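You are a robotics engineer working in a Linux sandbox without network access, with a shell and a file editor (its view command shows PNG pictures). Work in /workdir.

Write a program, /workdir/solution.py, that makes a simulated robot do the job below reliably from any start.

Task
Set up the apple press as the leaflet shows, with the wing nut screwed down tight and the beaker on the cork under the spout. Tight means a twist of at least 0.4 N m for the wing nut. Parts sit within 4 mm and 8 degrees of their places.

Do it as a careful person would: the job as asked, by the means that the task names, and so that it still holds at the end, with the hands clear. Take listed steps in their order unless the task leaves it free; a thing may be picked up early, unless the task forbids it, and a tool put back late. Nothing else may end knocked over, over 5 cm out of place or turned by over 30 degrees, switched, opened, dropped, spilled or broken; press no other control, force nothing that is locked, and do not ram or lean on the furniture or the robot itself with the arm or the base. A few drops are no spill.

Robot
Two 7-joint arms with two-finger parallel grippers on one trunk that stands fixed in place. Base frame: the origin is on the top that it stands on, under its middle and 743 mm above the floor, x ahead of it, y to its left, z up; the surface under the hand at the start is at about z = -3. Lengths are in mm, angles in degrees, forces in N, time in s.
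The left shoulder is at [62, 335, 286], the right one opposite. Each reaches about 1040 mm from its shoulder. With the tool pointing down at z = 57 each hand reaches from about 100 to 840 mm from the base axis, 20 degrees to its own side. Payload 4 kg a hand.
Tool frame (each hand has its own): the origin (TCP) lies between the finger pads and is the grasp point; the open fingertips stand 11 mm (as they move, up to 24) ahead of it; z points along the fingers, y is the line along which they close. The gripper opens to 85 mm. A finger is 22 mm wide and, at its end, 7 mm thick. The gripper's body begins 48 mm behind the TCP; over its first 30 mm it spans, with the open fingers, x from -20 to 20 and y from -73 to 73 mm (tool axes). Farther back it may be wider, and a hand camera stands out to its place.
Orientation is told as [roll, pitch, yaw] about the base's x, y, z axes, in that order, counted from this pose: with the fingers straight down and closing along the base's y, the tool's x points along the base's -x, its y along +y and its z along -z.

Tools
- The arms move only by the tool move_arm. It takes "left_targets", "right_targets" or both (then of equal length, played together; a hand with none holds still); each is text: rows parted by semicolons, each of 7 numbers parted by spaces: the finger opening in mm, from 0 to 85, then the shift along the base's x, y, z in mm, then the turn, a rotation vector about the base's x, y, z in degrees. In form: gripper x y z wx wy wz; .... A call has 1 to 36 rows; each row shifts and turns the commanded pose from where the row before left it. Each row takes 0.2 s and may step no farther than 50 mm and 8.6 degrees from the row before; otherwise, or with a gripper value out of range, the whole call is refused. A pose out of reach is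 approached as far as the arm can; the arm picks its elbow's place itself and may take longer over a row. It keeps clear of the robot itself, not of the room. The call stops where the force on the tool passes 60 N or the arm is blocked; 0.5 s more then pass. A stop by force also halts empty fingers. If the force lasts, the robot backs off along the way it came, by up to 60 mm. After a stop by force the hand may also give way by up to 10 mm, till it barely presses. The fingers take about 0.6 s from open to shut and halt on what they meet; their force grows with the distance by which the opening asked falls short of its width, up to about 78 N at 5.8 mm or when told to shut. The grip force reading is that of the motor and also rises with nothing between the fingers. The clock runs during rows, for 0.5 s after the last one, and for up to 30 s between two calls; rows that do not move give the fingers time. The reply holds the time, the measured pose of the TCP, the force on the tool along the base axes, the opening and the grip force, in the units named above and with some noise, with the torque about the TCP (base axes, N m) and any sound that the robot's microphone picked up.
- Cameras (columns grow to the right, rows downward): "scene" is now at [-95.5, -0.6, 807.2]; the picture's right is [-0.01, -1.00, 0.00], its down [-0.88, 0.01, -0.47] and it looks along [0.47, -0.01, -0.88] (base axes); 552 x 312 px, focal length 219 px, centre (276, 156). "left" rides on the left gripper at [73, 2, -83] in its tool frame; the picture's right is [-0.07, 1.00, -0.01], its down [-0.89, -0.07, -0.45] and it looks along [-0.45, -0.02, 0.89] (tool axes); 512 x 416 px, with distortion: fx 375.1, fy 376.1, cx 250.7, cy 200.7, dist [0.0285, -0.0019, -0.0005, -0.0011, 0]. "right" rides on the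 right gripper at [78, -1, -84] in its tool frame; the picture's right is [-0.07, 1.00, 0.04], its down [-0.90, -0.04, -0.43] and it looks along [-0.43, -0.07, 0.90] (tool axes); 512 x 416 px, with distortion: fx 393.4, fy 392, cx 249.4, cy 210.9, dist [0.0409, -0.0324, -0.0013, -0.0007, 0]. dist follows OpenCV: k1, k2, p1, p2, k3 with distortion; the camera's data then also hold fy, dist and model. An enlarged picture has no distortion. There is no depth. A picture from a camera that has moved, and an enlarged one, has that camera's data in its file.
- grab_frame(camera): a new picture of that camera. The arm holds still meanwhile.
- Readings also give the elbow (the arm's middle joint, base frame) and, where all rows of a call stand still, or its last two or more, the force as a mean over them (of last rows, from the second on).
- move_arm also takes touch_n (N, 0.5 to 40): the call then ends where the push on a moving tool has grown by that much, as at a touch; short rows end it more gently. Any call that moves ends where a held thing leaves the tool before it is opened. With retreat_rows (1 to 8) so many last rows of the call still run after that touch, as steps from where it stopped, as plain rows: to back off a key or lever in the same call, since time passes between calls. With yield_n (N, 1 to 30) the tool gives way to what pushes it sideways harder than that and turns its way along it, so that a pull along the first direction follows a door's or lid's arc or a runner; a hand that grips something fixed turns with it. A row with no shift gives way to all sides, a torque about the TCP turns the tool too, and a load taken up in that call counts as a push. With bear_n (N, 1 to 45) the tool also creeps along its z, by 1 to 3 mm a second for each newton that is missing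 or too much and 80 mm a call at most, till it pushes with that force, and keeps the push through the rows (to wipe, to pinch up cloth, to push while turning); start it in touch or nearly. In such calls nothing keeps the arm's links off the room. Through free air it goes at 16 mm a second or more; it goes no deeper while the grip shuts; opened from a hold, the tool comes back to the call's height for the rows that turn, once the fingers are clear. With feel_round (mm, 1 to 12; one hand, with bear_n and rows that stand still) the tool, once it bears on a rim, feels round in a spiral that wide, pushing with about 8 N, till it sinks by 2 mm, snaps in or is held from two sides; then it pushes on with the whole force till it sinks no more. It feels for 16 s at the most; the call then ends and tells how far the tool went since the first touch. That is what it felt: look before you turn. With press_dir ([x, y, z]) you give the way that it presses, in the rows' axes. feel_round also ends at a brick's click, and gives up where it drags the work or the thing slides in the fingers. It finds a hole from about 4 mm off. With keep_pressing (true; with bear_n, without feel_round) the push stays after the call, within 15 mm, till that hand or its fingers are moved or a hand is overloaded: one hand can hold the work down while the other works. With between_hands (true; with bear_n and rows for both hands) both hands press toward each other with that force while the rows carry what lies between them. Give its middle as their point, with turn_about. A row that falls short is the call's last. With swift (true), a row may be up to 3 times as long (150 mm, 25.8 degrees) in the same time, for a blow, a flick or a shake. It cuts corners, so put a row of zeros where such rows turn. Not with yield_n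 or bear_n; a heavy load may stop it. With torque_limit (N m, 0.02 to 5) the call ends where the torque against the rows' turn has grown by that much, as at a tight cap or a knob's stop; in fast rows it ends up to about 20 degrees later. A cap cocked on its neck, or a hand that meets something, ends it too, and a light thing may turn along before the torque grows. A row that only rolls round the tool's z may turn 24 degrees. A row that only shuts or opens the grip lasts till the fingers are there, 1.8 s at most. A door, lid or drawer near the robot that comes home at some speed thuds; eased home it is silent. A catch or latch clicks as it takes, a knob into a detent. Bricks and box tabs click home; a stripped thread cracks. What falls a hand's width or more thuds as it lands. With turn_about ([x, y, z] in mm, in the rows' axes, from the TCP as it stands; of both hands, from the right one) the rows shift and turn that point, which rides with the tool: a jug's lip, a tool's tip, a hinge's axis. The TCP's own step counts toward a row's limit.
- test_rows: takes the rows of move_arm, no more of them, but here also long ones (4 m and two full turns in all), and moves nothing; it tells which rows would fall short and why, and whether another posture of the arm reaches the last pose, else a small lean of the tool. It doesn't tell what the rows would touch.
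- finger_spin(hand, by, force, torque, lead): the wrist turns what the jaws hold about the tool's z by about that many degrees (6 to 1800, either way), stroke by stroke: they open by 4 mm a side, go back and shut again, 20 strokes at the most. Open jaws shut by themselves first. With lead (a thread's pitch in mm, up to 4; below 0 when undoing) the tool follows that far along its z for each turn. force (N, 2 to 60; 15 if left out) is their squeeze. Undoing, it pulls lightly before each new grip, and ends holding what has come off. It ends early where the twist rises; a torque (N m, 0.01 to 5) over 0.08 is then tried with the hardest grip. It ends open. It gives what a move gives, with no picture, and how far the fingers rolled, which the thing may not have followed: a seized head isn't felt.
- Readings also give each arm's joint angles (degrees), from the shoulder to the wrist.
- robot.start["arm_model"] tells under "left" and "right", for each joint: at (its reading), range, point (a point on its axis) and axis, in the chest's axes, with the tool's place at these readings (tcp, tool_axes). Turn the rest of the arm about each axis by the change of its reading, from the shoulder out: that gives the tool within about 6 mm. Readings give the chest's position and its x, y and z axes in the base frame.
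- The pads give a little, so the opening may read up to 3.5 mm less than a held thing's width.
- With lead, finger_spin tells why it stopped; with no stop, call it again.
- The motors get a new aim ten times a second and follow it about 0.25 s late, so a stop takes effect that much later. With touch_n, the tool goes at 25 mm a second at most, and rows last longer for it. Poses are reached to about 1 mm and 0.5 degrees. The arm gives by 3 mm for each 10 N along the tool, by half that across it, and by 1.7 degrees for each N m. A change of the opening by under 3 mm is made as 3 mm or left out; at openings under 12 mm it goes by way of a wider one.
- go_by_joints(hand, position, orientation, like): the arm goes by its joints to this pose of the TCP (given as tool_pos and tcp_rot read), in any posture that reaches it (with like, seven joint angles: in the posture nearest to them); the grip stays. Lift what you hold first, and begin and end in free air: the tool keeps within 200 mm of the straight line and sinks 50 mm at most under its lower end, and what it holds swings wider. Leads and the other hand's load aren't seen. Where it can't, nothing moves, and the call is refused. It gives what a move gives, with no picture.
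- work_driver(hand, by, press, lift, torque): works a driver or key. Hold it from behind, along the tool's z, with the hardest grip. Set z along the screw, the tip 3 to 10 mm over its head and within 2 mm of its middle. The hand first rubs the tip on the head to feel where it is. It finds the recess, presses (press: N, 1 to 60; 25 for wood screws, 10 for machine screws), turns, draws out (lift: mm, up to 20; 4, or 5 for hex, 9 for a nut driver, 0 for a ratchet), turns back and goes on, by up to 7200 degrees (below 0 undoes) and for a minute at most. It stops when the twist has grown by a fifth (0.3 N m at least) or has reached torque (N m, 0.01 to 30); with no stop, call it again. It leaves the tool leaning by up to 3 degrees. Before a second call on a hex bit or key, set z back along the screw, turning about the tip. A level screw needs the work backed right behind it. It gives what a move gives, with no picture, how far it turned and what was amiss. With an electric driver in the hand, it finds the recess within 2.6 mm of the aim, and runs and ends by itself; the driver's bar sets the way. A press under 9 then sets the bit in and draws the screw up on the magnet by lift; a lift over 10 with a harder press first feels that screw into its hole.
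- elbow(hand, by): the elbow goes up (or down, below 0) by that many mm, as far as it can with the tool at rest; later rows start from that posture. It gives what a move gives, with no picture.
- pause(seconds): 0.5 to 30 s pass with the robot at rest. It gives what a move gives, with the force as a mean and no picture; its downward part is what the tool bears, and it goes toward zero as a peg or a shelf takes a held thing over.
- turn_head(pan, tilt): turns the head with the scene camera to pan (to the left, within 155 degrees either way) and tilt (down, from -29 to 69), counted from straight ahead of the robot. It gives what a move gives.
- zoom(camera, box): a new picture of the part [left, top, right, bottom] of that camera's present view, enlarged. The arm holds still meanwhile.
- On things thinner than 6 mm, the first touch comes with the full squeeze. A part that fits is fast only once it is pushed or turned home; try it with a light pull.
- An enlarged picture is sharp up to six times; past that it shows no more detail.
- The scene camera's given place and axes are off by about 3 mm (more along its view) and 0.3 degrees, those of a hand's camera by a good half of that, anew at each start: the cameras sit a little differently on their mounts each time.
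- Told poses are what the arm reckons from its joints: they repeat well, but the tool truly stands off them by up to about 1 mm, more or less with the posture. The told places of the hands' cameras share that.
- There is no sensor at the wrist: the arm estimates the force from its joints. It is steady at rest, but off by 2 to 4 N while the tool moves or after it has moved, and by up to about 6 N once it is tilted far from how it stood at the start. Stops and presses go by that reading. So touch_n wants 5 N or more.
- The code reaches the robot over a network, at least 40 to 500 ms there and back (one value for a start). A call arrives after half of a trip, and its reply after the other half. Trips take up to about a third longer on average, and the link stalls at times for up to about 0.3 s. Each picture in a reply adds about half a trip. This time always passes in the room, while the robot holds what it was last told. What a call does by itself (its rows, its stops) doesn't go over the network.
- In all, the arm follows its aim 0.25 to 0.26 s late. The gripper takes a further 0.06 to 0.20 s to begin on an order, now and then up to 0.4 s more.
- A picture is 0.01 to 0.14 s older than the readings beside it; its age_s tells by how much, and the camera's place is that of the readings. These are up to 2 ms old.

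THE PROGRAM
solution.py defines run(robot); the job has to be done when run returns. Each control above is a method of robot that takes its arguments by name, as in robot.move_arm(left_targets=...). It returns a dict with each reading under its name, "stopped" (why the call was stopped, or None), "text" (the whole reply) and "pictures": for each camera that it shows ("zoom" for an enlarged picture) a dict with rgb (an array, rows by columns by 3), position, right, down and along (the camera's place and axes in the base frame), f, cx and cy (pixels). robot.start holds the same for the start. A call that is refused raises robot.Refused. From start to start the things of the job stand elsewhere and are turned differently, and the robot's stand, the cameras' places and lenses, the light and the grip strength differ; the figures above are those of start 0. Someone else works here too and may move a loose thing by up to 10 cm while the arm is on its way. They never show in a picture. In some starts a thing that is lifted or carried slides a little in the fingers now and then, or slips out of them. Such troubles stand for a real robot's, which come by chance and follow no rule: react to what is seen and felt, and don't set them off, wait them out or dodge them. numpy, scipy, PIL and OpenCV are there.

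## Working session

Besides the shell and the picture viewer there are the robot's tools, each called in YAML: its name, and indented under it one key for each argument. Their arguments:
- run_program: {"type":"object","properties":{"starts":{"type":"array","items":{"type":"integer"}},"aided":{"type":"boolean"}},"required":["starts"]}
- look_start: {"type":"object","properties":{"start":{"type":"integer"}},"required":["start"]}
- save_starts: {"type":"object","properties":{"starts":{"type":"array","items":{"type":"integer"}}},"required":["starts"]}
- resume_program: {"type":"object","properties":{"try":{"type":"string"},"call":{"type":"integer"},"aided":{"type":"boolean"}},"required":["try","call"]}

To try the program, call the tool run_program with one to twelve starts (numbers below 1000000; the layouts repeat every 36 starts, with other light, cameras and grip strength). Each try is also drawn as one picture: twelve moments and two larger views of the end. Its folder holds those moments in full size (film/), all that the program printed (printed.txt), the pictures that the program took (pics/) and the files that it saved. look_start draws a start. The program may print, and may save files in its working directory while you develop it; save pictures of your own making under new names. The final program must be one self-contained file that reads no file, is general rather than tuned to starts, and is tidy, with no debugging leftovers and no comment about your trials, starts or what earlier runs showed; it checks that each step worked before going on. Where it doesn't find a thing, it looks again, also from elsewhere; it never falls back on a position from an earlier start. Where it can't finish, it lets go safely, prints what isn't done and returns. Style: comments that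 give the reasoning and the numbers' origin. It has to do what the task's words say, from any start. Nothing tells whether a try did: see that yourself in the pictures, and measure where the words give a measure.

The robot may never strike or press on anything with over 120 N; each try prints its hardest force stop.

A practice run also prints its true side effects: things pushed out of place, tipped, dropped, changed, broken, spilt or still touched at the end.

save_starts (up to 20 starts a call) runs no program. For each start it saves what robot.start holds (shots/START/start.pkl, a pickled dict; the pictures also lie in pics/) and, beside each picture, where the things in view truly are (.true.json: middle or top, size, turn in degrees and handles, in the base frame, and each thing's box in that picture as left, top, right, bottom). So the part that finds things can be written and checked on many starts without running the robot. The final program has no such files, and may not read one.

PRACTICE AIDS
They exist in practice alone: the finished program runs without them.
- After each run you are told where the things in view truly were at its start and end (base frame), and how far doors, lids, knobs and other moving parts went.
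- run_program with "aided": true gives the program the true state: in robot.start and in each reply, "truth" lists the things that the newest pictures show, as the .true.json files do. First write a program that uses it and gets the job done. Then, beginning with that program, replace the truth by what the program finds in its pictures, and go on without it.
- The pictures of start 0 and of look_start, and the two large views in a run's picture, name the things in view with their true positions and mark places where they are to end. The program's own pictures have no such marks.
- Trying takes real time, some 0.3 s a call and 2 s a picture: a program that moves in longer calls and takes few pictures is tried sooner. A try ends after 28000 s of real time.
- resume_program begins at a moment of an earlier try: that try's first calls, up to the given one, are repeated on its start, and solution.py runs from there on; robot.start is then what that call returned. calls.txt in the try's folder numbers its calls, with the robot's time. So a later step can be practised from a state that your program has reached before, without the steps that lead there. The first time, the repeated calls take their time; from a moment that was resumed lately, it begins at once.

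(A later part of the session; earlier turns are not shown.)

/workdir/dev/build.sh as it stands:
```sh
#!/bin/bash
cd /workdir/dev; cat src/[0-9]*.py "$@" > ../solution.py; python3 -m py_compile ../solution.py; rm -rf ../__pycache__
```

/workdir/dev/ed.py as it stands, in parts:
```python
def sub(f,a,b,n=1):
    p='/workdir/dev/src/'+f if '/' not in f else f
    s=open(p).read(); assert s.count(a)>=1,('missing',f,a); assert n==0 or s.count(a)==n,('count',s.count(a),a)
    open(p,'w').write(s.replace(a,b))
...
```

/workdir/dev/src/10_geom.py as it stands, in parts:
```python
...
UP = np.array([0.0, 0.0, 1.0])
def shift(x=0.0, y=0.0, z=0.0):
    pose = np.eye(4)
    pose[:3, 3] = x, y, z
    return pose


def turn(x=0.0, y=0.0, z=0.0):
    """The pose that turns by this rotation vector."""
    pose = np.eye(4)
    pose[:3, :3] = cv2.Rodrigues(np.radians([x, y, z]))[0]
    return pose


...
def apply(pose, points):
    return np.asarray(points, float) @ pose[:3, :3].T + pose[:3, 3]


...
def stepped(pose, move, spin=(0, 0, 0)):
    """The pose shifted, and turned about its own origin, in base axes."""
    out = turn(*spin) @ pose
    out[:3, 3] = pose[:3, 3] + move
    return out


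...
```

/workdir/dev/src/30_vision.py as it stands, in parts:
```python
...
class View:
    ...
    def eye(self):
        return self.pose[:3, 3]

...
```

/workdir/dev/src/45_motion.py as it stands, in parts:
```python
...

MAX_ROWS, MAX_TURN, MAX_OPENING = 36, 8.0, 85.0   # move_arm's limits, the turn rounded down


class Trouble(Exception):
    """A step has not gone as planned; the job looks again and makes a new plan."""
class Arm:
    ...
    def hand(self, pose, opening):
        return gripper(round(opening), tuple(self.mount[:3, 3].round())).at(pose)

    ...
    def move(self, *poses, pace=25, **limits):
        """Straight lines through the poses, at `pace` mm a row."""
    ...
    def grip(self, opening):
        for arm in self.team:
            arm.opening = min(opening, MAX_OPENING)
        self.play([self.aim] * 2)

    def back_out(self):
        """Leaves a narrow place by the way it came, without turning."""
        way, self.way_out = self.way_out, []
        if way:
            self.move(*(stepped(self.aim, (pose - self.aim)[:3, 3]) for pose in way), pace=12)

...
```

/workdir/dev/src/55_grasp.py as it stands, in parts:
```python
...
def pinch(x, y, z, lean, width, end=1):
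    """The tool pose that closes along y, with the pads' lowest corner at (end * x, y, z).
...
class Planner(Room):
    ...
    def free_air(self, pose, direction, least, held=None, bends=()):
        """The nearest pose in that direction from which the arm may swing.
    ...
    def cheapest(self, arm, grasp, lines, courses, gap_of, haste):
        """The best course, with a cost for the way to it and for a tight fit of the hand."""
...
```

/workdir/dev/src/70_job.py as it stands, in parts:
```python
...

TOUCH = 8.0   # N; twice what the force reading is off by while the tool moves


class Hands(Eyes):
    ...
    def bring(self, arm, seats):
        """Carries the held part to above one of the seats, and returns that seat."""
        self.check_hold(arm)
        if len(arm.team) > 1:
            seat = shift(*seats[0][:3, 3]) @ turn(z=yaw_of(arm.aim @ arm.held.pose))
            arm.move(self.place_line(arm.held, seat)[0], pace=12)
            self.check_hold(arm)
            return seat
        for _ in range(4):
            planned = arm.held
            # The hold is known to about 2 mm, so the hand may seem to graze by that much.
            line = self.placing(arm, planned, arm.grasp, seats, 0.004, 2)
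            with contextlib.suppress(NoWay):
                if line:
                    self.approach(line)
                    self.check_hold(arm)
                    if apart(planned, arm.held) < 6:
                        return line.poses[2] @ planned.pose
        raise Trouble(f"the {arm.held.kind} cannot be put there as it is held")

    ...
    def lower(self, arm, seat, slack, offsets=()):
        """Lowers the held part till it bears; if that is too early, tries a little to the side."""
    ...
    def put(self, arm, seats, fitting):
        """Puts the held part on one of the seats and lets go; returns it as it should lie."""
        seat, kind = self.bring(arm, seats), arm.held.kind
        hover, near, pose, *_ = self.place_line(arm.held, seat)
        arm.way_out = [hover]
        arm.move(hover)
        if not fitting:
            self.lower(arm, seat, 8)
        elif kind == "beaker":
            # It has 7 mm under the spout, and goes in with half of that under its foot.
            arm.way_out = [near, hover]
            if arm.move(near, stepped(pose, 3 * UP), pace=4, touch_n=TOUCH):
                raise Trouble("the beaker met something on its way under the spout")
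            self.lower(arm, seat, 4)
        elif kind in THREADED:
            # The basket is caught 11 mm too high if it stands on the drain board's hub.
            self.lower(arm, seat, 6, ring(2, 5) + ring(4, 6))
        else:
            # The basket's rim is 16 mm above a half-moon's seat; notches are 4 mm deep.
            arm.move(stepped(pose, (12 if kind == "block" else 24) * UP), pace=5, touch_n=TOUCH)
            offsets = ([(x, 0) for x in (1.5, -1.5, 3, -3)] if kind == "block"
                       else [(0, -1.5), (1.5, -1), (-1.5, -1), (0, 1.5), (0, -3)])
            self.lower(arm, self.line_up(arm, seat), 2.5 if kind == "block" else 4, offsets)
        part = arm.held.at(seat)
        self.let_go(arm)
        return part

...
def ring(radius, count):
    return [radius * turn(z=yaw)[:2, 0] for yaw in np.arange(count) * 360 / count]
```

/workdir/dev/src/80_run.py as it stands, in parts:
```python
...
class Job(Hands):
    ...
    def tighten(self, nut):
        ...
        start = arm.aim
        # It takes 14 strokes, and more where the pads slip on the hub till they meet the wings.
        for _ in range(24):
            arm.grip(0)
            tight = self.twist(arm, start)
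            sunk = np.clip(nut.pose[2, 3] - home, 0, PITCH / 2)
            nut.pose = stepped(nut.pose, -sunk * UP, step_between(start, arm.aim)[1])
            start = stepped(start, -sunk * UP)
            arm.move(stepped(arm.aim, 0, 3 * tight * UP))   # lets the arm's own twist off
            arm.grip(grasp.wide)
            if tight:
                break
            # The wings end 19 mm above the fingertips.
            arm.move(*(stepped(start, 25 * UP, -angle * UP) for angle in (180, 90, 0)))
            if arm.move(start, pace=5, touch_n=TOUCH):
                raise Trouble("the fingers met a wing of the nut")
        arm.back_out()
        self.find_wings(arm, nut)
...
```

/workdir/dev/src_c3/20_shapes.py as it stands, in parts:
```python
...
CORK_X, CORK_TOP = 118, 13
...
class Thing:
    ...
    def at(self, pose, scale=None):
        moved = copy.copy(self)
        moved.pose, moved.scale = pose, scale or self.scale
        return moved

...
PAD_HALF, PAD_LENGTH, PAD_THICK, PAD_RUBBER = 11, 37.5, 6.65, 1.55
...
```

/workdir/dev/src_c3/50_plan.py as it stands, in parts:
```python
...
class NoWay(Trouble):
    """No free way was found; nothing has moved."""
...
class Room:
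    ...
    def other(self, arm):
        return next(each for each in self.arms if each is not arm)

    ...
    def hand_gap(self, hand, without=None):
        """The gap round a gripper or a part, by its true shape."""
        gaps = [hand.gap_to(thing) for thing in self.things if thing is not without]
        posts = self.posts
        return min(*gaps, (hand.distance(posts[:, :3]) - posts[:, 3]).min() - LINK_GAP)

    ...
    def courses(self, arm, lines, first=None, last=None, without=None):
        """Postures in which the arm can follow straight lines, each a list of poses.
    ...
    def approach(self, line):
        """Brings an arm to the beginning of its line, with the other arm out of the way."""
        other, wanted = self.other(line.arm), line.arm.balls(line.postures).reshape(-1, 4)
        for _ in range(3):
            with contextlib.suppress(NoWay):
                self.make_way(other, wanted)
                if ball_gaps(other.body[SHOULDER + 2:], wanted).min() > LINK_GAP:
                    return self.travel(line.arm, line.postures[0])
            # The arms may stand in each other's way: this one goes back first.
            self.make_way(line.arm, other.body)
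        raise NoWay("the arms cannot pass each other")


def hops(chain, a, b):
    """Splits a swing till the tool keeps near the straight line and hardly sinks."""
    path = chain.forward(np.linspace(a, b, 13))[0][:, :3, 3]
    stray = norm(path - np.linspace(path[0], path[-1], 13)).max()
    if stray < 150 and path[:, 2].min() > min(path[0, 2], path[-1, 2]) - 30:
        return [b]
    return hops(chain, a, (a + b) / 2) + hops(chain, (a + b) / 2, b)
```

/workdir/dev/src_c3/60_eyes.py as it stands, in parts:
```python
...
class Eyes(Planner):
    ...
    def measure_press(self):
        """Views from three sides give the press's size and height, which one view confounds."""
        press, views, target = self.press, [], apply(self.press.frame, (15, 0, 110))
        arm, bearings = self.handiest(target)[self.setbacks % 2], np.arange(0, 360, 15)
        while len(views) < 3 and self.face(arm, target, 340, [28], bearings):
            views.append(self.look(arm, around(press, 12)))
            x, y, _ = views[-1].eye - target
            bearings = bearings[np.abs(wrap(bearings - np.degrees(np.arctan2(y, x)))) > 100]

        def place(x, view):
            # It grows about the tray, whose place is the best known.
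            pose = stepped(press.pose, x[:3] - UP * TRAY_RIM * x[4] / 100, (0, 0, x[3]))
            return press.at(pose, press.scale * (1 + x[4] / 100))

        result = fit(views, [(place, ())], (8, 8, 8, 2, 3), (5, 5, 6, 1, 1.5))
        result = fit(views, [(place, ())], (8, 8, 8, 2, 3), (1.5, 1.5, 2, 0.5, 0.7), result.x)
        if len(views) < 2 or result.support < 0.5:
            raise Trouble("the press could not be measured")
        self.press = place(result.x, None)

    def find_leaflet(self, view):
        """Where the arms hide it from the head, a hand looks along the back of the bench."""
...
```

```bash
cd /workdir/dev; cat > /tmp/e4.py <<'E'
import sys; sys.path.insert(0,'/workdir/dev')
from ed import *
f='60_eyes.py'
sub(f,'''        self.press = place(result.x, None)

''','''        self.press = press = place(result.x, None)
        # If it stands nearer to the cameras than they made out, it is as much smaller.
        higher = self.feel_cork(arm) or self.feel_cork(self.other(arm)) or 0
        self.press = press.at(stepped(press.pose, higher * UP),
                              press.scale * (1 - higher / (views[0].eye[2] - self.table)))

    def feel_cork(self, arm):
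        """How much higher the fingertips meet the cork than expected, if they can get there."""
        spot = shift(*apply(self.press.frame, (CORK_X + 18, 0, CORK_TOP)))
        poses = [spot @ turn(z=yaw) @ pinch(PAD_HALF, 0, 0, 0, 15) for yaw in range(0, 360, 30)]
        lines = [[hover, stepped(pose, 12 * UP), hover]
                 for pose in poses for hover in [self.free_air(pose, UP, 89)]]

        def gap_of(index):
            return (self.hand_gap(arm.hand(lines[index][1], 15)) - 6) / 4

        line = self.cheapest(arm, None, lines, self.courses(arm, lines), gap_of, 0.01)
        if not (line and self.try_approach(line)):
            return None
        hover, near, _ = line.poses
        arm.grip(15)
        arm.way_out = [hover]
        arm.move(near, pace=5, touch_n=TOUCH)
        arm.move(stepped(near, -22 * UP), pace=1.5, touch_n=TOUCH)
        higher = arm.pose[2, 3] - near[2, 3] + 12
        arm.back_out()
        if abs(higher) > 8:
            raise Trouble("the cork is not where it was seen")
        return higher

''')
sub(f,'''        with contextlib.suppress(NoWay):
            if line:
                self.approach(line)
                return True
        return False
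''','''        return bool(line) and self.try_approach(line)
''')
sub('50_plan.py','''        raise NoWay("the arms cannot pass each other")
''','''        raise NoWay("the arms cannot pass each other")

    def try_approach(self, line):
        try:
            self.approach(line)
        except NoWay:
            return False
        return True
''')
sub('70_job.py','''TOUCH = 8.0   # N; twice what the force reading is off by while the tool moves

''','')
sub('45_motion.py','''the turn rounded down
''','''the turn rounded down
TOUCH = 8.0   # N; twice what the force reading is off by while the tool moves
''')
sub('70_job.py',"self.lower(arm, seat, 6, ring(2, 5)","self.lower(arm, seat, 7, ring(2, 5)")
f='80_run.py'
sub(f,'''            arm.move(stepped(arm.aim, 0, 3 * tight * UP))   # lets the arm's own twist off
''','')
E
python3 /tmp/e4.py; ./build.sh aid.py spy.py dbg.py
```

```text
(no output)
```

run_program:
  starts: [108,109,110,111,115,118,119,120,123,139,142,143]
  aided: true

```text
start 108: the program ran to its end; ended at 1053 s after 394 calls; force stops 0; side effects: none; picture: runs/029_start108/film.png
truly, at the start (base frame, mm): drain board middle [597.0, 175.0, 8.0], turned 111.0 degrees; press basket middle [120.0, 182.0, 31.0], turned -167.0 degrees; half-moon plate middle [199.0, 383.0, 9.0], turned 119.0 degrees; half-moon plate middle [509.0, -394.0, 9.0], turned -71.0 degrees; notched block middle [523.0, -70.0, 7.0], turned 60.0 degrees; notched block middle [411.0, -494.0, 7.0], turned 149.0 degrees; notched block middle [380.0, -287.0, 7.0], turned -16.0 degrees; notched block middle [393.0, 276.0, 7.0], turned 60.0 degrees; pressure plate middle [354.0, 140.0, 7.0], turned -100.0 degrees; enamel beaker middle [458.0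, 58.0, 22.0], turned 61.0 degrees; wing nut middle [300.0, -200.0, 9.0], turned 180.0 degrees
truly, at the end (base frame, mm): drain board middle [342.0, -5.0, 86.0], turned 79.0 degrees; press basket middle [341.0, -6.0, 116.0], turned -25.0 degrees; half-moon plate middle [366.0, -2.0, 145.0], turned -82.0 degrees; half-moon plate middle [317.0, -7.0, 145.0], turned 97.0 degrees; notched block middle [338.0, 17.0, 162.0], turned -174.0 degrees; notched block middle [319.0, -7.0, 177.0], turned 95.0 degrees; notched block middle [344.0, -28.0, 162.0], turned 5.0 degrees; notched block middle [365.0, -4.0, 177.0], turned 95.0 degrees; pressure plate middle [342.0, -5.0, 196.0], turned -121.0 degrees; enamel beaker middle [353.0, -118.0, 35.0], turned -42.0 degrees; wing nut middle [342.0, -5.0, 217.0], turned 12.0 degrees

start 109: the program ran to its end; ended at 1722 s after 914 calls; force stops 0; side effects: none; picture: runs/029_start109/film.png
truly, at the start (base frame, mm): drain board middle [424.0, 137.0, 7.0], turned -28.0 degrees; press basket middle [187.0, 214.0, 29.0], turned 167.0 degrees; half-moon plate middle [327.0, 438.0, 8.0], turned 87.0 degrees; half-moon plate middle [451.0, 297.0, 8.0], turned 20.0 degrees; notched block middle [367.0, -301.0, 6.0], turned -19.0 degrees; notched block middle [116.0, -87.0, 6.0], turned -137.0 degrees; notched block middle [305.0, -364.0, 6.0], turned -122.0 degrees; notched block middle [-25.0, -255.0, 6.0], turned 2.0 degrees; pressure plate middle [541.0, 400.0, 6.0], turned 45.0 degrees; enamel beaker middle [205.0, -417.0, 21.0], turned -27.0 degrees; wing nut middle [186.0, -289.0, 8.0], turned -54.0 degrees; press leaflet middle [568.0, -331.0, 136.0], turned -96.0 degrees
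truly, at the end (base frame, mm): drain board middle [258.0, 43.0, 83.0], turned -49.0 degrees; press basket middle [259.0, 43.0, 113.0], turned 165.0 degrees; half-moon plate middle [234.0, 46.0, 141.0], turned 86.0 degrees; half-moon plate middle [284.0, 42.0, 141.0], turned -94.0 degrees; notched block middle [234.0, 48.0, 176.0], turned -100.0 degrees; pressure plate middle [258.0, 43.0, 193.0], turned -73.0 degrees; enamel beaker middle [159.0, -349.0, 22.0], turned 43.0 degrees; wing nut middle [257.0, 42.0, 214.0], turned -17.0 degrees; press leaflet middle [568.0, -331.0, 136.0], turned -96.0 degrees

start 110: the program ran to its end; ended at 803 s after 368 calls; force stops 0; side effects: none; picture: runs/029_start110/film.png
truly, at the start (base frame, mm): drain board middle [469.0, 252.0, 5.0], turned 176.0 degrees; press basket middle [162.0, 129.0, 28.0], turned 18.0 degrees; half-moon plate middle [235.0, 275.0, 6.0], turned 100.0 degrees; half-moon plate middle [325.0, 392.0, 6.0], turned -67.0 degrees; notched block middle [216.0, -410.0, 4.0], turned -40.0 degrees; notched block middle [287.0, -183.0, 4.0], turned -109.0 degrees; notched block middle [207.0, -111.0, 4.0], turned 98.0 degrees; notched block middle [101.0, -221.0, 4.0], turned -23.0 degrees; pressure plate middle [432.0, 413.0, 4.0], turned -104.0 degrees; enamel beaker middle [497.0, 64.0, 19.0], turned 101.0 degrees; wing nut middle [425.0, -274.0, 6.0], turned 153.0 degrees; press leaflet middle [633.0, -279.0, 136.0], turned -77.0 degrees
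truly, at the end (base frame, mm): drain board middle [314.0, 31.0, 84.0], turned 97.0 degrees; press basket middle [315.0, 30.0, 115.0], turned 13.0 degrees; half-moon plate middle [289.0, 28.0, 145.0], turned 95.0 degrees; half-moon plate middle [340.0, 33.0, 145.0], turned -85.0 degrees; notched block middle [290.0, 29.0, 178.0], turned -84.0 degrees; pressure plate middle [313.0, 32.0, 197.0], turned -165.0 degrees; enamel beaker middle [324.0, -81.0, 33.0], turned 41.0 degrees; wing nut middle [313.0, 31.0, 219.0], turned -69.0 degrees

start 111: the program ran to its end; ended at 909 s after 374 calls; force stops 0; side effects: none; picture: runs/029_start111/film.png
truly, at the start (base frame, mm): drain board middle [548.0, 290.0, 4.0], turned 69.0 degrees; press basket middle [134.0, 36.0, 27.0], turned 18.0 degrees; half-moon plate middle [209.0, 400.0, 5.0], turned 108.0 degrees; half-moon plate middle [509.0, -110.0, 5.0], turned 70.0 degrees; notched block middle [431.0, 450.0, 3.0], turned -141.0 degrees; notched block middle [474.0, -330.0, 3.0], turned 93.0 degrees; notched block middle [217.0, -101.0, 3.0], turned -21.0 degrees; notched block middle [363.0, -140.0, 3.0], turned 168.0 degrees; pressure plate middle [318.0, 342.0, 3.0], turned -56.0 degrees; enamel beaker middle [494.0, 78.0, 18.0], turned -8.0 degrees; wing nut middle [136.0, -296.0, 5.0], turned 99.0 degrees; press leaflet middle [691.0, -30.0, 122.0], turned -83.0 degrees
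truly, at the end (base frame, mm): drain board middle [318.0, 138.0, 84.0], turned 10.0 degrees; press basket middle [318.0, 138.0, 116.0], turned 14.0 degrees; half-moon plate middle [292.0, 137.0, 146.0], turned 94.0 degrees; notched block middle [295.0, 135.0, 179.0], turned -87.0 degrees; notched block middle [320.0, 112.0, 164.0], turned 3.0 degrees; notched block middle [317.0, 160.0, 164.0], turned -177.0 degrees; pressure plate middle [318.0, 136.0, 199.0], turned -35.0 degrees; enamel beaker middle [326.0, 20.0, 32.0], turned 12.0 degrees; wing nut middle [319.0, 137.0, 220.0], turned -114.0 degrees

start 115: the program ran to its end; ended at 1094 s after 511 calls; force stops 0; side effects: none; picture: runs/029_start115/film.png
truly, at the start (base frame, mm): drain board middle [461.0, 196.0, 5.0], turned -57.0 degrees; press basket middle [132.0, 166.0, 29.0], turned 27.0 degrees; half-moon plate middle [427.0, 362.0, 6.0], turned 84.0 degrees; half-moon plate middle [452.0, -71.0, 6.0], turned 142.0 degrees; notched block middle [292.0, -18.0, 4.0], turned -174.0 degrees; notched block middle [197.0, -120.0, 4.0], turned -115.0 degrees; notched block middle [254.0, -352.0, 4.0], turned -13.0 degrees; notched block middle [438.0, 541.0, 4.0], turned -58.0 degrees; pressure plate middle [298.0, -252.0, 4.0], turned -102.0 degrees; enamel beaker middle [453.0, -186.0, 20.0], turned 91.0 degrees; wing nut middle [285.0, 387.0, 6.0], turned 65.0 degrees; press leaflet middle [689.0, -168.0, 129.0], turned -71.0 degrees
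truly, at the end (base frame, mm): drain board middle [314.0, 156.0, 84.0], turned -62.0 degrees; press basket middle [316.0, 156.0, 115.0], turned 25.0 degrees; half-moon plate middle [289.0, 154.0, 145.0], turned 95.0 degrees; half-moon plate middle [341.0, 157.0, 145.0], turned -86.0 degrees; notched block middle [286.0, 158.0, 181.0], turned -96.0 degrees; notched block middle [336.0, 157.0, 178.0], turned 92.0 degrees; notched block middle [313.0, 179.0, 162.0], turned -178.0 degrees; pressure plate middle [314.0, 156.0, 199.0], turned -167.0 degrees; enamel beaker middle [326.0, 42.0, 33.0], turned 71.0 degrees; wing nut middle [314.0, 155.0, 221.0], turned -157.0 degrees; press leaflet middle [689.0, -168.0, 129.0], turned -71.0 degrees

start 118: the program ran to its end; ended at 606 s after 294 calls; force stops 0; side effects: sr crib3 is still touched; picture: runs/029_start118/film.png
truly, at the start (base frame, mm): drain board middle [467.0, 550.0, 4.0], turned 179.0 degrees; press basket middle [-3.0, 512.0, 27.0], turned 173.0 degrees; half-moon plate middle [61.0, 648.0, 5.0], turned -67.0 degrees; half-moon plate middle [456.0, 815.0, 5.0], turned -2.0 degrees; notched block middle [269.0, 47.0, 3.0], turned -81.0 degrees; notched block middle [282.0, 150.0, 3.0], turned -14.0 degrees; notched block middle [379.0, -9.0, 3.0], turned -58.0 degrees; notched block middle [111.0, 181.0, 3.0], turned -91.0 degrees; pressure plate middle [265.0, 729.0, 3.0], turned -32.0 degrees; enamel beaker middle [405.0, 83.0, 18.0], turned 55.0 degrees; wing nut middle [429.0, 270.0, 5.0], turned -90.0 degrees; press leaflet middle [610.0, 88.0, 125.0], turned -90.0 degrees
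truly, at the end (base frame, mm): drain board middle [224.0, 354.0, 85.0], turned 119.0 degrees; press basket middle [222.0, 355.0, 117.0], turned 177.0 degrees; half-moon plate middle [250.0, 357.0, 148.0], turned -87.0 degrees; half-moon plate middle [197.0, 354.0, 148.0], turned 94.0 degrees; notched block middle [213.0, -68.0, 3.0], turned 0.0 degrees; notched block middle [225.0, 329.0, 166.0], turned 4.0 degrees; notched block middle [200.0, 352.0, 332.0], turned -86.0 degrees; notched block middle [223.0, 377.0, 166.0], turned 4.0 degrees; pressure plate middle [265.0, 729.0, 3.0], turned -32.0 degrees; enamel beaker middle [405.0, 83.0, 18.0], turned 55.0 degrees; wing nut middle [429.0, 270.0, 5.0], turned -90.0 degrees

start 119: the program ran to its end; ended at 417 s after 174 calls; force stops 0; side effects: sr half1 is still touched; picture: runs/029_start119/film.png
truly, at the start (base frame, mm): drain board middle [340.0, 266.0, 10.0], turned -109.0 degrees; press basket middle [415.0, -216.0, 35.0], turned -128.0 degrees; half-moon plate middle [76.0, 144.0, 11.0], turned -95.0 degrees; half-moon plate middle [140.0, -9.0, 11.0], turned 72.0 degrees; notched block middle [766.0, -214.0, 9.0], turned -19.0 degrees; notched block middle [608.0, -144.0, 9.0], turned -51.0 degrees; notched block middle [924.0, 32.0, 9.0], turned 95.0 degrees; notched block middle [586.0, 149.0, 9.0], turned 87.0 degrees; pressure plate middle [234.0, -61.0, 9.0], turned 9.0 degrees; enamel beaker middle [727.0, -67.0, 25.0], turned -36.0 degrees; wing nut middle [714.0, 57.0, 11.0], turned 133.0 degrees
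truly, at the end (base frame, mm): drain board middle [477.0, -10.0, 95.0], turned 9.0 degrees; press basket middle [476.0, -8.0, 128.0], turned -132.0 degrees; half-moon plate middle [477.0, 17.0, 185.0], turned 0.0 degrees; half-moon plate middle [476.0, -37.0, 160.0], turned -180.0 degrees; notched block middle [766.0, -214.0, 9.0], turned -19.0 degrees; notched block middle [608.0, -144.0, 9.0], turned -51.0 degrees; notched block middle [924.0, 32.0, 9.0], turned 95.0 degrees; notched block middle [586.0, 149.0, 9.0], turned 87.0 degrees; pressure plate middle [234.0, -61.0, 9.0], turned 9.0 degrees; enamel beaker middle [727.0, -67.0, 25.0], turned -36.0 degrees; wing nut middle [714.0, 57.0, 11.0], turned 133.0 degrees; press leaflet middle [777.0, 337.0, 128.0], turned -1.0 degrees
  return _methods._mean(a, axis=axis, dtype=dtype,
  ret = ret.dtype.type(ret / rcount)

start 120: the program ran to its end; ended at 813 s after 380 calls; force stops 0; side effects: none; picture: runs/029_start120/film.png
truly, at the start (base frame, mm): drain board middle [438.0, 68.0, 9.0], turned 180.0 degrees; press basket middle [157.0, 119.0, 33.0], turned 75.0 degrees; half-moon plate middle [405.0, 356.0, 10.0], turned -19.0 degrees; half-moon plate middle [414.0, -276.0, 10.0], turned 153.0 degrees; notched block middle [257.0, -322.0, 8.0], turned -73.0 degrees; notched block middle [176.0, -356.0, 8.0], turned 55.0 degrees; notched block middle [285.0, -563.0, 8.0], turned 108.0 degrees; notched block middle [286.0, 318.0, 8.0], turned 61.0 degrees; pressure plate middle [418.0, -423.0, 8.0], turned 50.0 degrees; enamel beaker middle [430.0, -67.0, 24.0], turned -11.0 degrees; wing nut middle [143.0, 272.0, 10.0], turned -177.0 degrees
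truly, at the end (base frame, mm): drain board middle [255.0, -80.0, 93.0], turned -178.0 degrees; press basket middle [253.0, -79.0, 126.0], turned 75.0 degrees; half-moon plate middle [281.0, -79.0, 158.0], turned -89.0 degrees; half-moon plate middle [226.0, -80.0, 158.0], turned 91.0 degrees; notched block middle [231.0, -81.0, 192.0], turned -89.0 degrees; notched block middle [279.0, -81.0, 192.0], turned 91.0 degrees; notched block middle [253.0, -105.0, 176.0], turned 1.0 degrees; pressure plate middle [255.0, -80.0, 213.0], turned 130.0 degrees; enamel beaker middle [256.0, -202.0, 38.0], turned -11.0 degrees; wing nut middle [255.0, -81.0, 235.0], turned -134.0 degrees

start 123: the program ran to its end; ended at 846 s after 390 calls; force stops 0; side effects: none; picture: runs/029_start123/film.png
truly, at the start (base frame, mm): drain board middle [503.0, -133.0, 5.0], turned 118.0 degrees; press basket middle [178.0, -79.0, 29.0], turned -68.0 degrees; half-moon plate middle [209.0, 195.0, 6.0], turned 138.0 degrees; half-moon plate middle [53.0, -454.0, 6.0], turned 166.0 degrees; notched block middle [416.0, -368.0, 4.0], turned 59.0 degrees; notched block middle [282.0, -387.0, 4.0], turned 67.0 degrees; notched block middle [403.0, -494.0, 4.0], turned 124.0 degrees; notched block middle [260.0, -518.0, 4.0], turned -71.0 degrees; pressure plate middle [509.0, 181.0, 4.0], turned 25.0 degrees; enamel beaker middle [198.0, -259.0, 20.0], turned 53.0 degrees; wing nut middle [369.0, 220.0, 6.0], turned -119.0 degrees; press leaflet middle [638.0, -468.0, 128.0], turned -92.0 degrees
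truly, at the end (base frame, mm): drain board middle [325.0, -158.0, 89.0], turned 138.0 degrees; press basket middle [324.0, -157.0, 122.0], turned -74.0 degrees; half-moon plate middle [298.0, -155.0, 153.0], turned 85.0 degrees; notched block middle [322.0, -183.0, 172.0], turned 174.0 degrees; notched block middle [327.0, -134.0, 172.0], turned -5.0 degrees; notched block middle [298.0, -157.0, 188.0], turned -95.0 degrees; pressure plate middle [324.0, -159.0, 208.0], turned -16.0 degrees; enamel beaker middle [313.0, -278.0, 34.0], turned 33.0 degrees; wing nut middle [324.0, -159.0, 231.0], turned -90.0 degrees; press leaflet middle [638.0, -468.0, 128.0], turned -92.0 degrees

start 139: the program ran to its end; ended at 1019 s after 533 calls; force stops 0; side effects: none; picture: runs/029_start139/film.png
truly, at the start (base frame, mm): drain board middle [363.0, 211.0, 6.0], turned -165.0 degrees; press basket middle [320.0, -278.0, 32.0], turned -173.0 degrees; half-moon plate middle [13.0, -119.0, 7.0], turned 80.0 degrees; half-moon plate middle [195.0, 22.0, 7.0], turned -131.0 degrees; notched block middle [506.0, 63.0, 5.0], turned 18.0 degrees; notched block middle [693.0, -299.0, 5.0], turned -114.0 degrees; notched block middle [650.0, 34.0, 5.0], turned -86.0 degrees; notched block middle [783.0, 13.0, 5.0], turned -155.0 degrees; pressure plate middle [270.0, -150.0, 5.0], turned -90.0 degrees; enamel beaker middle [778.0, -81.0, 22.0], turned 9.0 degrees; wing nut middle [906.0, -31.0, 7.0], turned -5.0 degrees
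truly, at the end (base frame, mm): drain board middle [440.0, -55.0, 93.0], turned 155.0 degrees; press basket middle [442.0, -54.0, 127.0], turned -177.0 degrees; half-moon plate middle [442.0, -27.0, 160.0], turned -1.0 degrees; half-moon plate middle [441.0, -83.0, 160.0], turned 179.0 degrees; notched block middle [465.0, -56.0, 179.0], turned 88.0 degrees; notched block middle [512.0, 216.0, 5.0], turned 176.0 degrees; notched block middle [414.0, -53.0, 179.0], turned -91.0 degrees; notched block middle [441.0, -81.0, 196.0], turned -1.0 degrees; pressure plate middle [270.0, -150.0, 5.0], turned -90.0 degrees; enamel beaker middle [778.0, -81.0, 22.0], turned 9.0 degrees; wing nut middle [906.0, -31.0, 7.0], turned -5.0 degrees

start 142: the program ran to its end; ended at 839 s after 369 calls; force stops 0; side effects: none; picture: runs/029_start142/film.png
truly, at the start (base frame, mm): drain board middle [453.0, 425.0, 4.0], turned -11.0 degrees; press basket middle [49.0, 480.0, 30.0], turned 34.0 degrees; half-moon plate middle [439.0, 622.0, 5.0], turned 58.0 degrees; half-moon plate middle [445.0, 729.0, 5.0], turned 178.0 degrees; notched block middle [280.0, 51.0, 3.0], turned -49.0 degrees; notched block middle [252.0, -247.0, 3.0], turned 62.0 degrees; notched block middle [264.0, -35.0, 3.0], turned 4.0 degrees; notched block middle [396.0, 121.0, 3.0], turned 30.0 degrees; pressure plate middle [23.0, 661.0, 3.0], turned 70.0 degrees; enamel beaker middle [93.0, 223.0, 20.0], turned 168.0 degrees; wing nut middle [388.0, -150.0, 5.0], turned -90.0 degrees; press leaflet middle [591.0, -47.0, 135.0], turned -85.0 degrees
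truly, at the end (base frame, mm): drain board middle [278.0, 308.0, 91.0], turned -32.0 degrees; press basket middle [278.0, 309.0, 125.0], turned 21.0 degrees; half-moon plate middle [249.0, 309.0, 158.0], turned 93.0 degrees; half-moon plate middle [307.0, 310.0, 158.0], turned -87.0 degrees; notched block middle [277.0, 333.0, 177.0], turned 3.0 degrees; notched block middle [253.0, 306.0, 194.0], turned 93.0 degrees; notched block middle [305.0, 309.0, 194.0], turned 93.0 degrees; notched block middle [279.0, 282.0, 177.0], turned 3.0 degrees; pressure plate middle [279.0, 308.0, 215.0], turned -50.0 degrees; enamel beaker middle [284.0, 183.0, 35.0], turned 149.0 degrees; wing nut middle [279.0, 308.0, 238.0], turned -166.0 degrees

start 143: the program ran to its end; ended at 860 s after 404 calls; force stops 0; side effects: none; picture: runs/029_start143/film.png
truly, at the start (base frame, mm): drain board middle [719.0, 170.0, 4.0], turned 25.0 degrees; press basket middle [270.0, 344.0, 29.0], turned 51.0 degrees; half-moon plate middle [767.0, 383.0, 5.0], turned 133.0 degrees; half-moon plate middle [463.0, 469.0, 5.0], turned 132.0 degrees; notched block middle [181.0, -132.0, 3.0], turned -135.0 degrees; notched block middle [148.0, 151.0, 3.0], turned -36.0 degrees; notched block middle [308.0, 67.0, 3.0], turned 105.0 degrees; notched block middle [289.0, -78.0, 3.0], turned -21.0 degrees; pressure plate middle [578.0, 514.0, 3.0], turned 94.0 degrees; enamel beaker middle [460.0, 48.0, 20.0], turned -56.0 degrees; wing nut middle [168.0, 217.0, 5.0], turned -15.0 degrees; press leaflet middle [503.0, -191.0, 129.0], turned -129.0 degrees
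truly, at the end (base frame, mm): drain board middle [446.0, 223.0, 91.0], turned -15.0 degrees; press basket middle [445.0, 223.0, 125.0], turned 52.0 degrees; half-moon plate middle [465.0, 203.0, 157.0], turned -135.0 degrees; half-moon plate middle [425.0, 244.0, 157.0], turned 45.0 degrees; notched block middle [429.0, 241.0, 193.0], turned -135.0 degrees; notched block middle [464.0, 241.0, 176.0], turned 134.0 degrees; notched block middle [427.0, 205.0, 176.0], turned 135.0 degrees; notched block middle [465.0, 205.0, 193.0], turned 45.0 degrees; pressure plate middle [447.0, 222.0, 214.0], turned 67.0 degrees; enamel beaker middle [358.0, 134.0, 35.0], turned -39.0 degrees; wing nut middle [446.0, 222.0, 238.0], turned -116.0 degrees
```

```bash
cd /workdir; python3 dev/sm.py 029; grep -h '^>press' runs/029_*/say.txt | cut -c1-70
```

```text
start108 DONE calls 394 t 1053 grip 78 ['tight z 220.7'] slide@61 bas 2mm/12dL 
   61 the basket cannot be put there as it is held. 
start109 FAILED calls 914 t 1722 grip 48 ['tight z 224.0'] 
   62 the right arm was stopped: stopped in row 11 (right hand): the held thing left the tool. 
   159 the left arm was stopped: stopped in row 7 (left hand): the held thing left the tool. 
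   244 the left arm did not get there: stopped (left hand): the held thing left the tool. 
   279 the block does not go down to its place. 
   321 the block does not go down to its place. 
   341 the right arm was stopped: stopped in row 10 (right hand): the held thing left the tool. 
   352 the block is not where it was. 
   518 the left arm was stopped: stopped in row 10 (left hand): the held thing left the tool. 
   556 the beaker is not where it was. 
   587 the beaker is not where it was. 
   613 the beaker is not where it was. 
   651 the beaker is not where it was. 
   670 the beaker is not where it was. 
   691 the beaker is not where it was. ...19
start110 DONE calls 368 t 803 grip 54 ['tight z 220.7'] 
   174 the hand met something on its way to the block. 
start111 DONE calls 374 t 909 grip 56 ['tight z 219.1']  
start115 DONE calls 511 t 1094 grip 67 ['tight z 222.9'] 
   55 the hand met something on its way to the basket. 
   128 the half-moon does not sit right. 
   242 the left arm did not get there: stopped (left hand): the held thing left the tool. 
   278 the block does not go down to its place. 
   317 the left arm was stopped: stopped in row 9 (left hand): the held thing left the tool. 
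start118 FAILED calls 294 t 606 grip 72 [] 
   17 the press could not be measured. slide@79 bas 2mm/15dL 
   230 the block does not go down to its place. 
   272 the block does not go down to its place. 
   275 the block cannot be put there as it is held. 
   277 the block cannot be put there as it is held. 
   279 the block cannot be put there as it is held. 
   281 the block cannot be put there as it is held. 
   283 the block cannot be put there as it is held. 
   285 the block cannot be put there as it is held. 
   287 the block cannot be put there as it is held. 
   289 the block cannot be put there as it is held. 
   291 the block cannot be put there as it is held. 
   293 the block cannot be put there as it is held. 
start119 FAILED calls 174 t 416 grip 78 [] 
   17 the press could not be measured. 
   17 the press could not be measured. 
   66 the left arm was stopped: stopped in row 6 (left hand): the held thing left the tool. 
   158 the arms cannot pass each other. 
   173 TypeError: cannot unpack non-iterable numpy.float64 object 
start120 DONE calls 380 t 813 grip 60 ['tight z 220.8'] 
   128 the block is not where it was. 
start123 DONE calls 390 t 846 grip 47 ['tight z 221.5'] 
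   142 the half-moon is not where it was. 
start139 FAILED calls 533 t 1019 grip 85 [] 
   260 the right arm did not get there: stopped (right hand): the held thing left the tool. 
   277 the fingers missed the block. 
   302 the fingers missed the block. 
   326 the fingers missed the block. 
   350 the fingers missed the block. 
   374 the right arm was stopped: stopped in row 6 (right hand): the held thing left the tool. 
   415 the fingers missed the block. 
   459 the block does not go down to its place. 
   481 the fingers missed the block. 
   492 the block is not where it was. 
   520 the fingers missed the block. 
   533 the arms cannot pass each other. 
start142 DONE calls 369 t 839 grip 60 ['tight z 220.2'] slide@65 bas 1mm/11dL 
start143 DONE calls 404 t 860 grip 77 ['tight z 220.2'] 
   172 the left arm did not get there: stopped (left hand): the held thing left the tool. 
   229 the left arm was stopped: stopped in row 5 (left hand): the held thing left the tool. 
   245 the left arm was stopped: stopped in row 11 (left hand): the held thing left the tool. 
>press [341.1  -5.6  -4.3] -84.5 0.946 true [0.949, -3.0] head [ 0.9 -
>press [256.7  42.5  -2.4] -93.2 0.922 true [0.927, -3.0] head [-3.6  
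>press [313.2  32.   -4.8] -85.0 0.965 true [0.966, -6.0] head [4.1 6.
>press [318.8 136.1  -6.9] -86.4 0.981 true [0.986, -7.0] head [-1.9  
>press [313.8 155.   -4.8] -83.8 0.963 true [0.963, -5.0] head [-3.3 -
>press [223.4 353.   -6.9] -86.0 0.996 true [0.998, -7.0] head [ 0.5 -
>press [477.6 -10.4  -0.9] 0.3 1.035 true [1.037, -2.0] head [ 3.5 -3.
>press [254.4 -80.8  -2.7] -89.2 1.026 true [1.024, -3.0] head [ 9.4 -
>press [ 323.1 -158.6   -5.7] -94.9 1.022 true [1.023, -6.0] head [ 0.
>press [439.9 -56.1  -3.8] -1.2 1.057 true [1.059, -5.0] head [4.3 0.2
>press [278.4 307.8  -6.5] -87.1 1.057 true [1.06, -7.0] head [-5.4  4
>press [446.  221.9  -7.2] -134.9 1.059 true [1.059, -8.0] head [-0.1 
```

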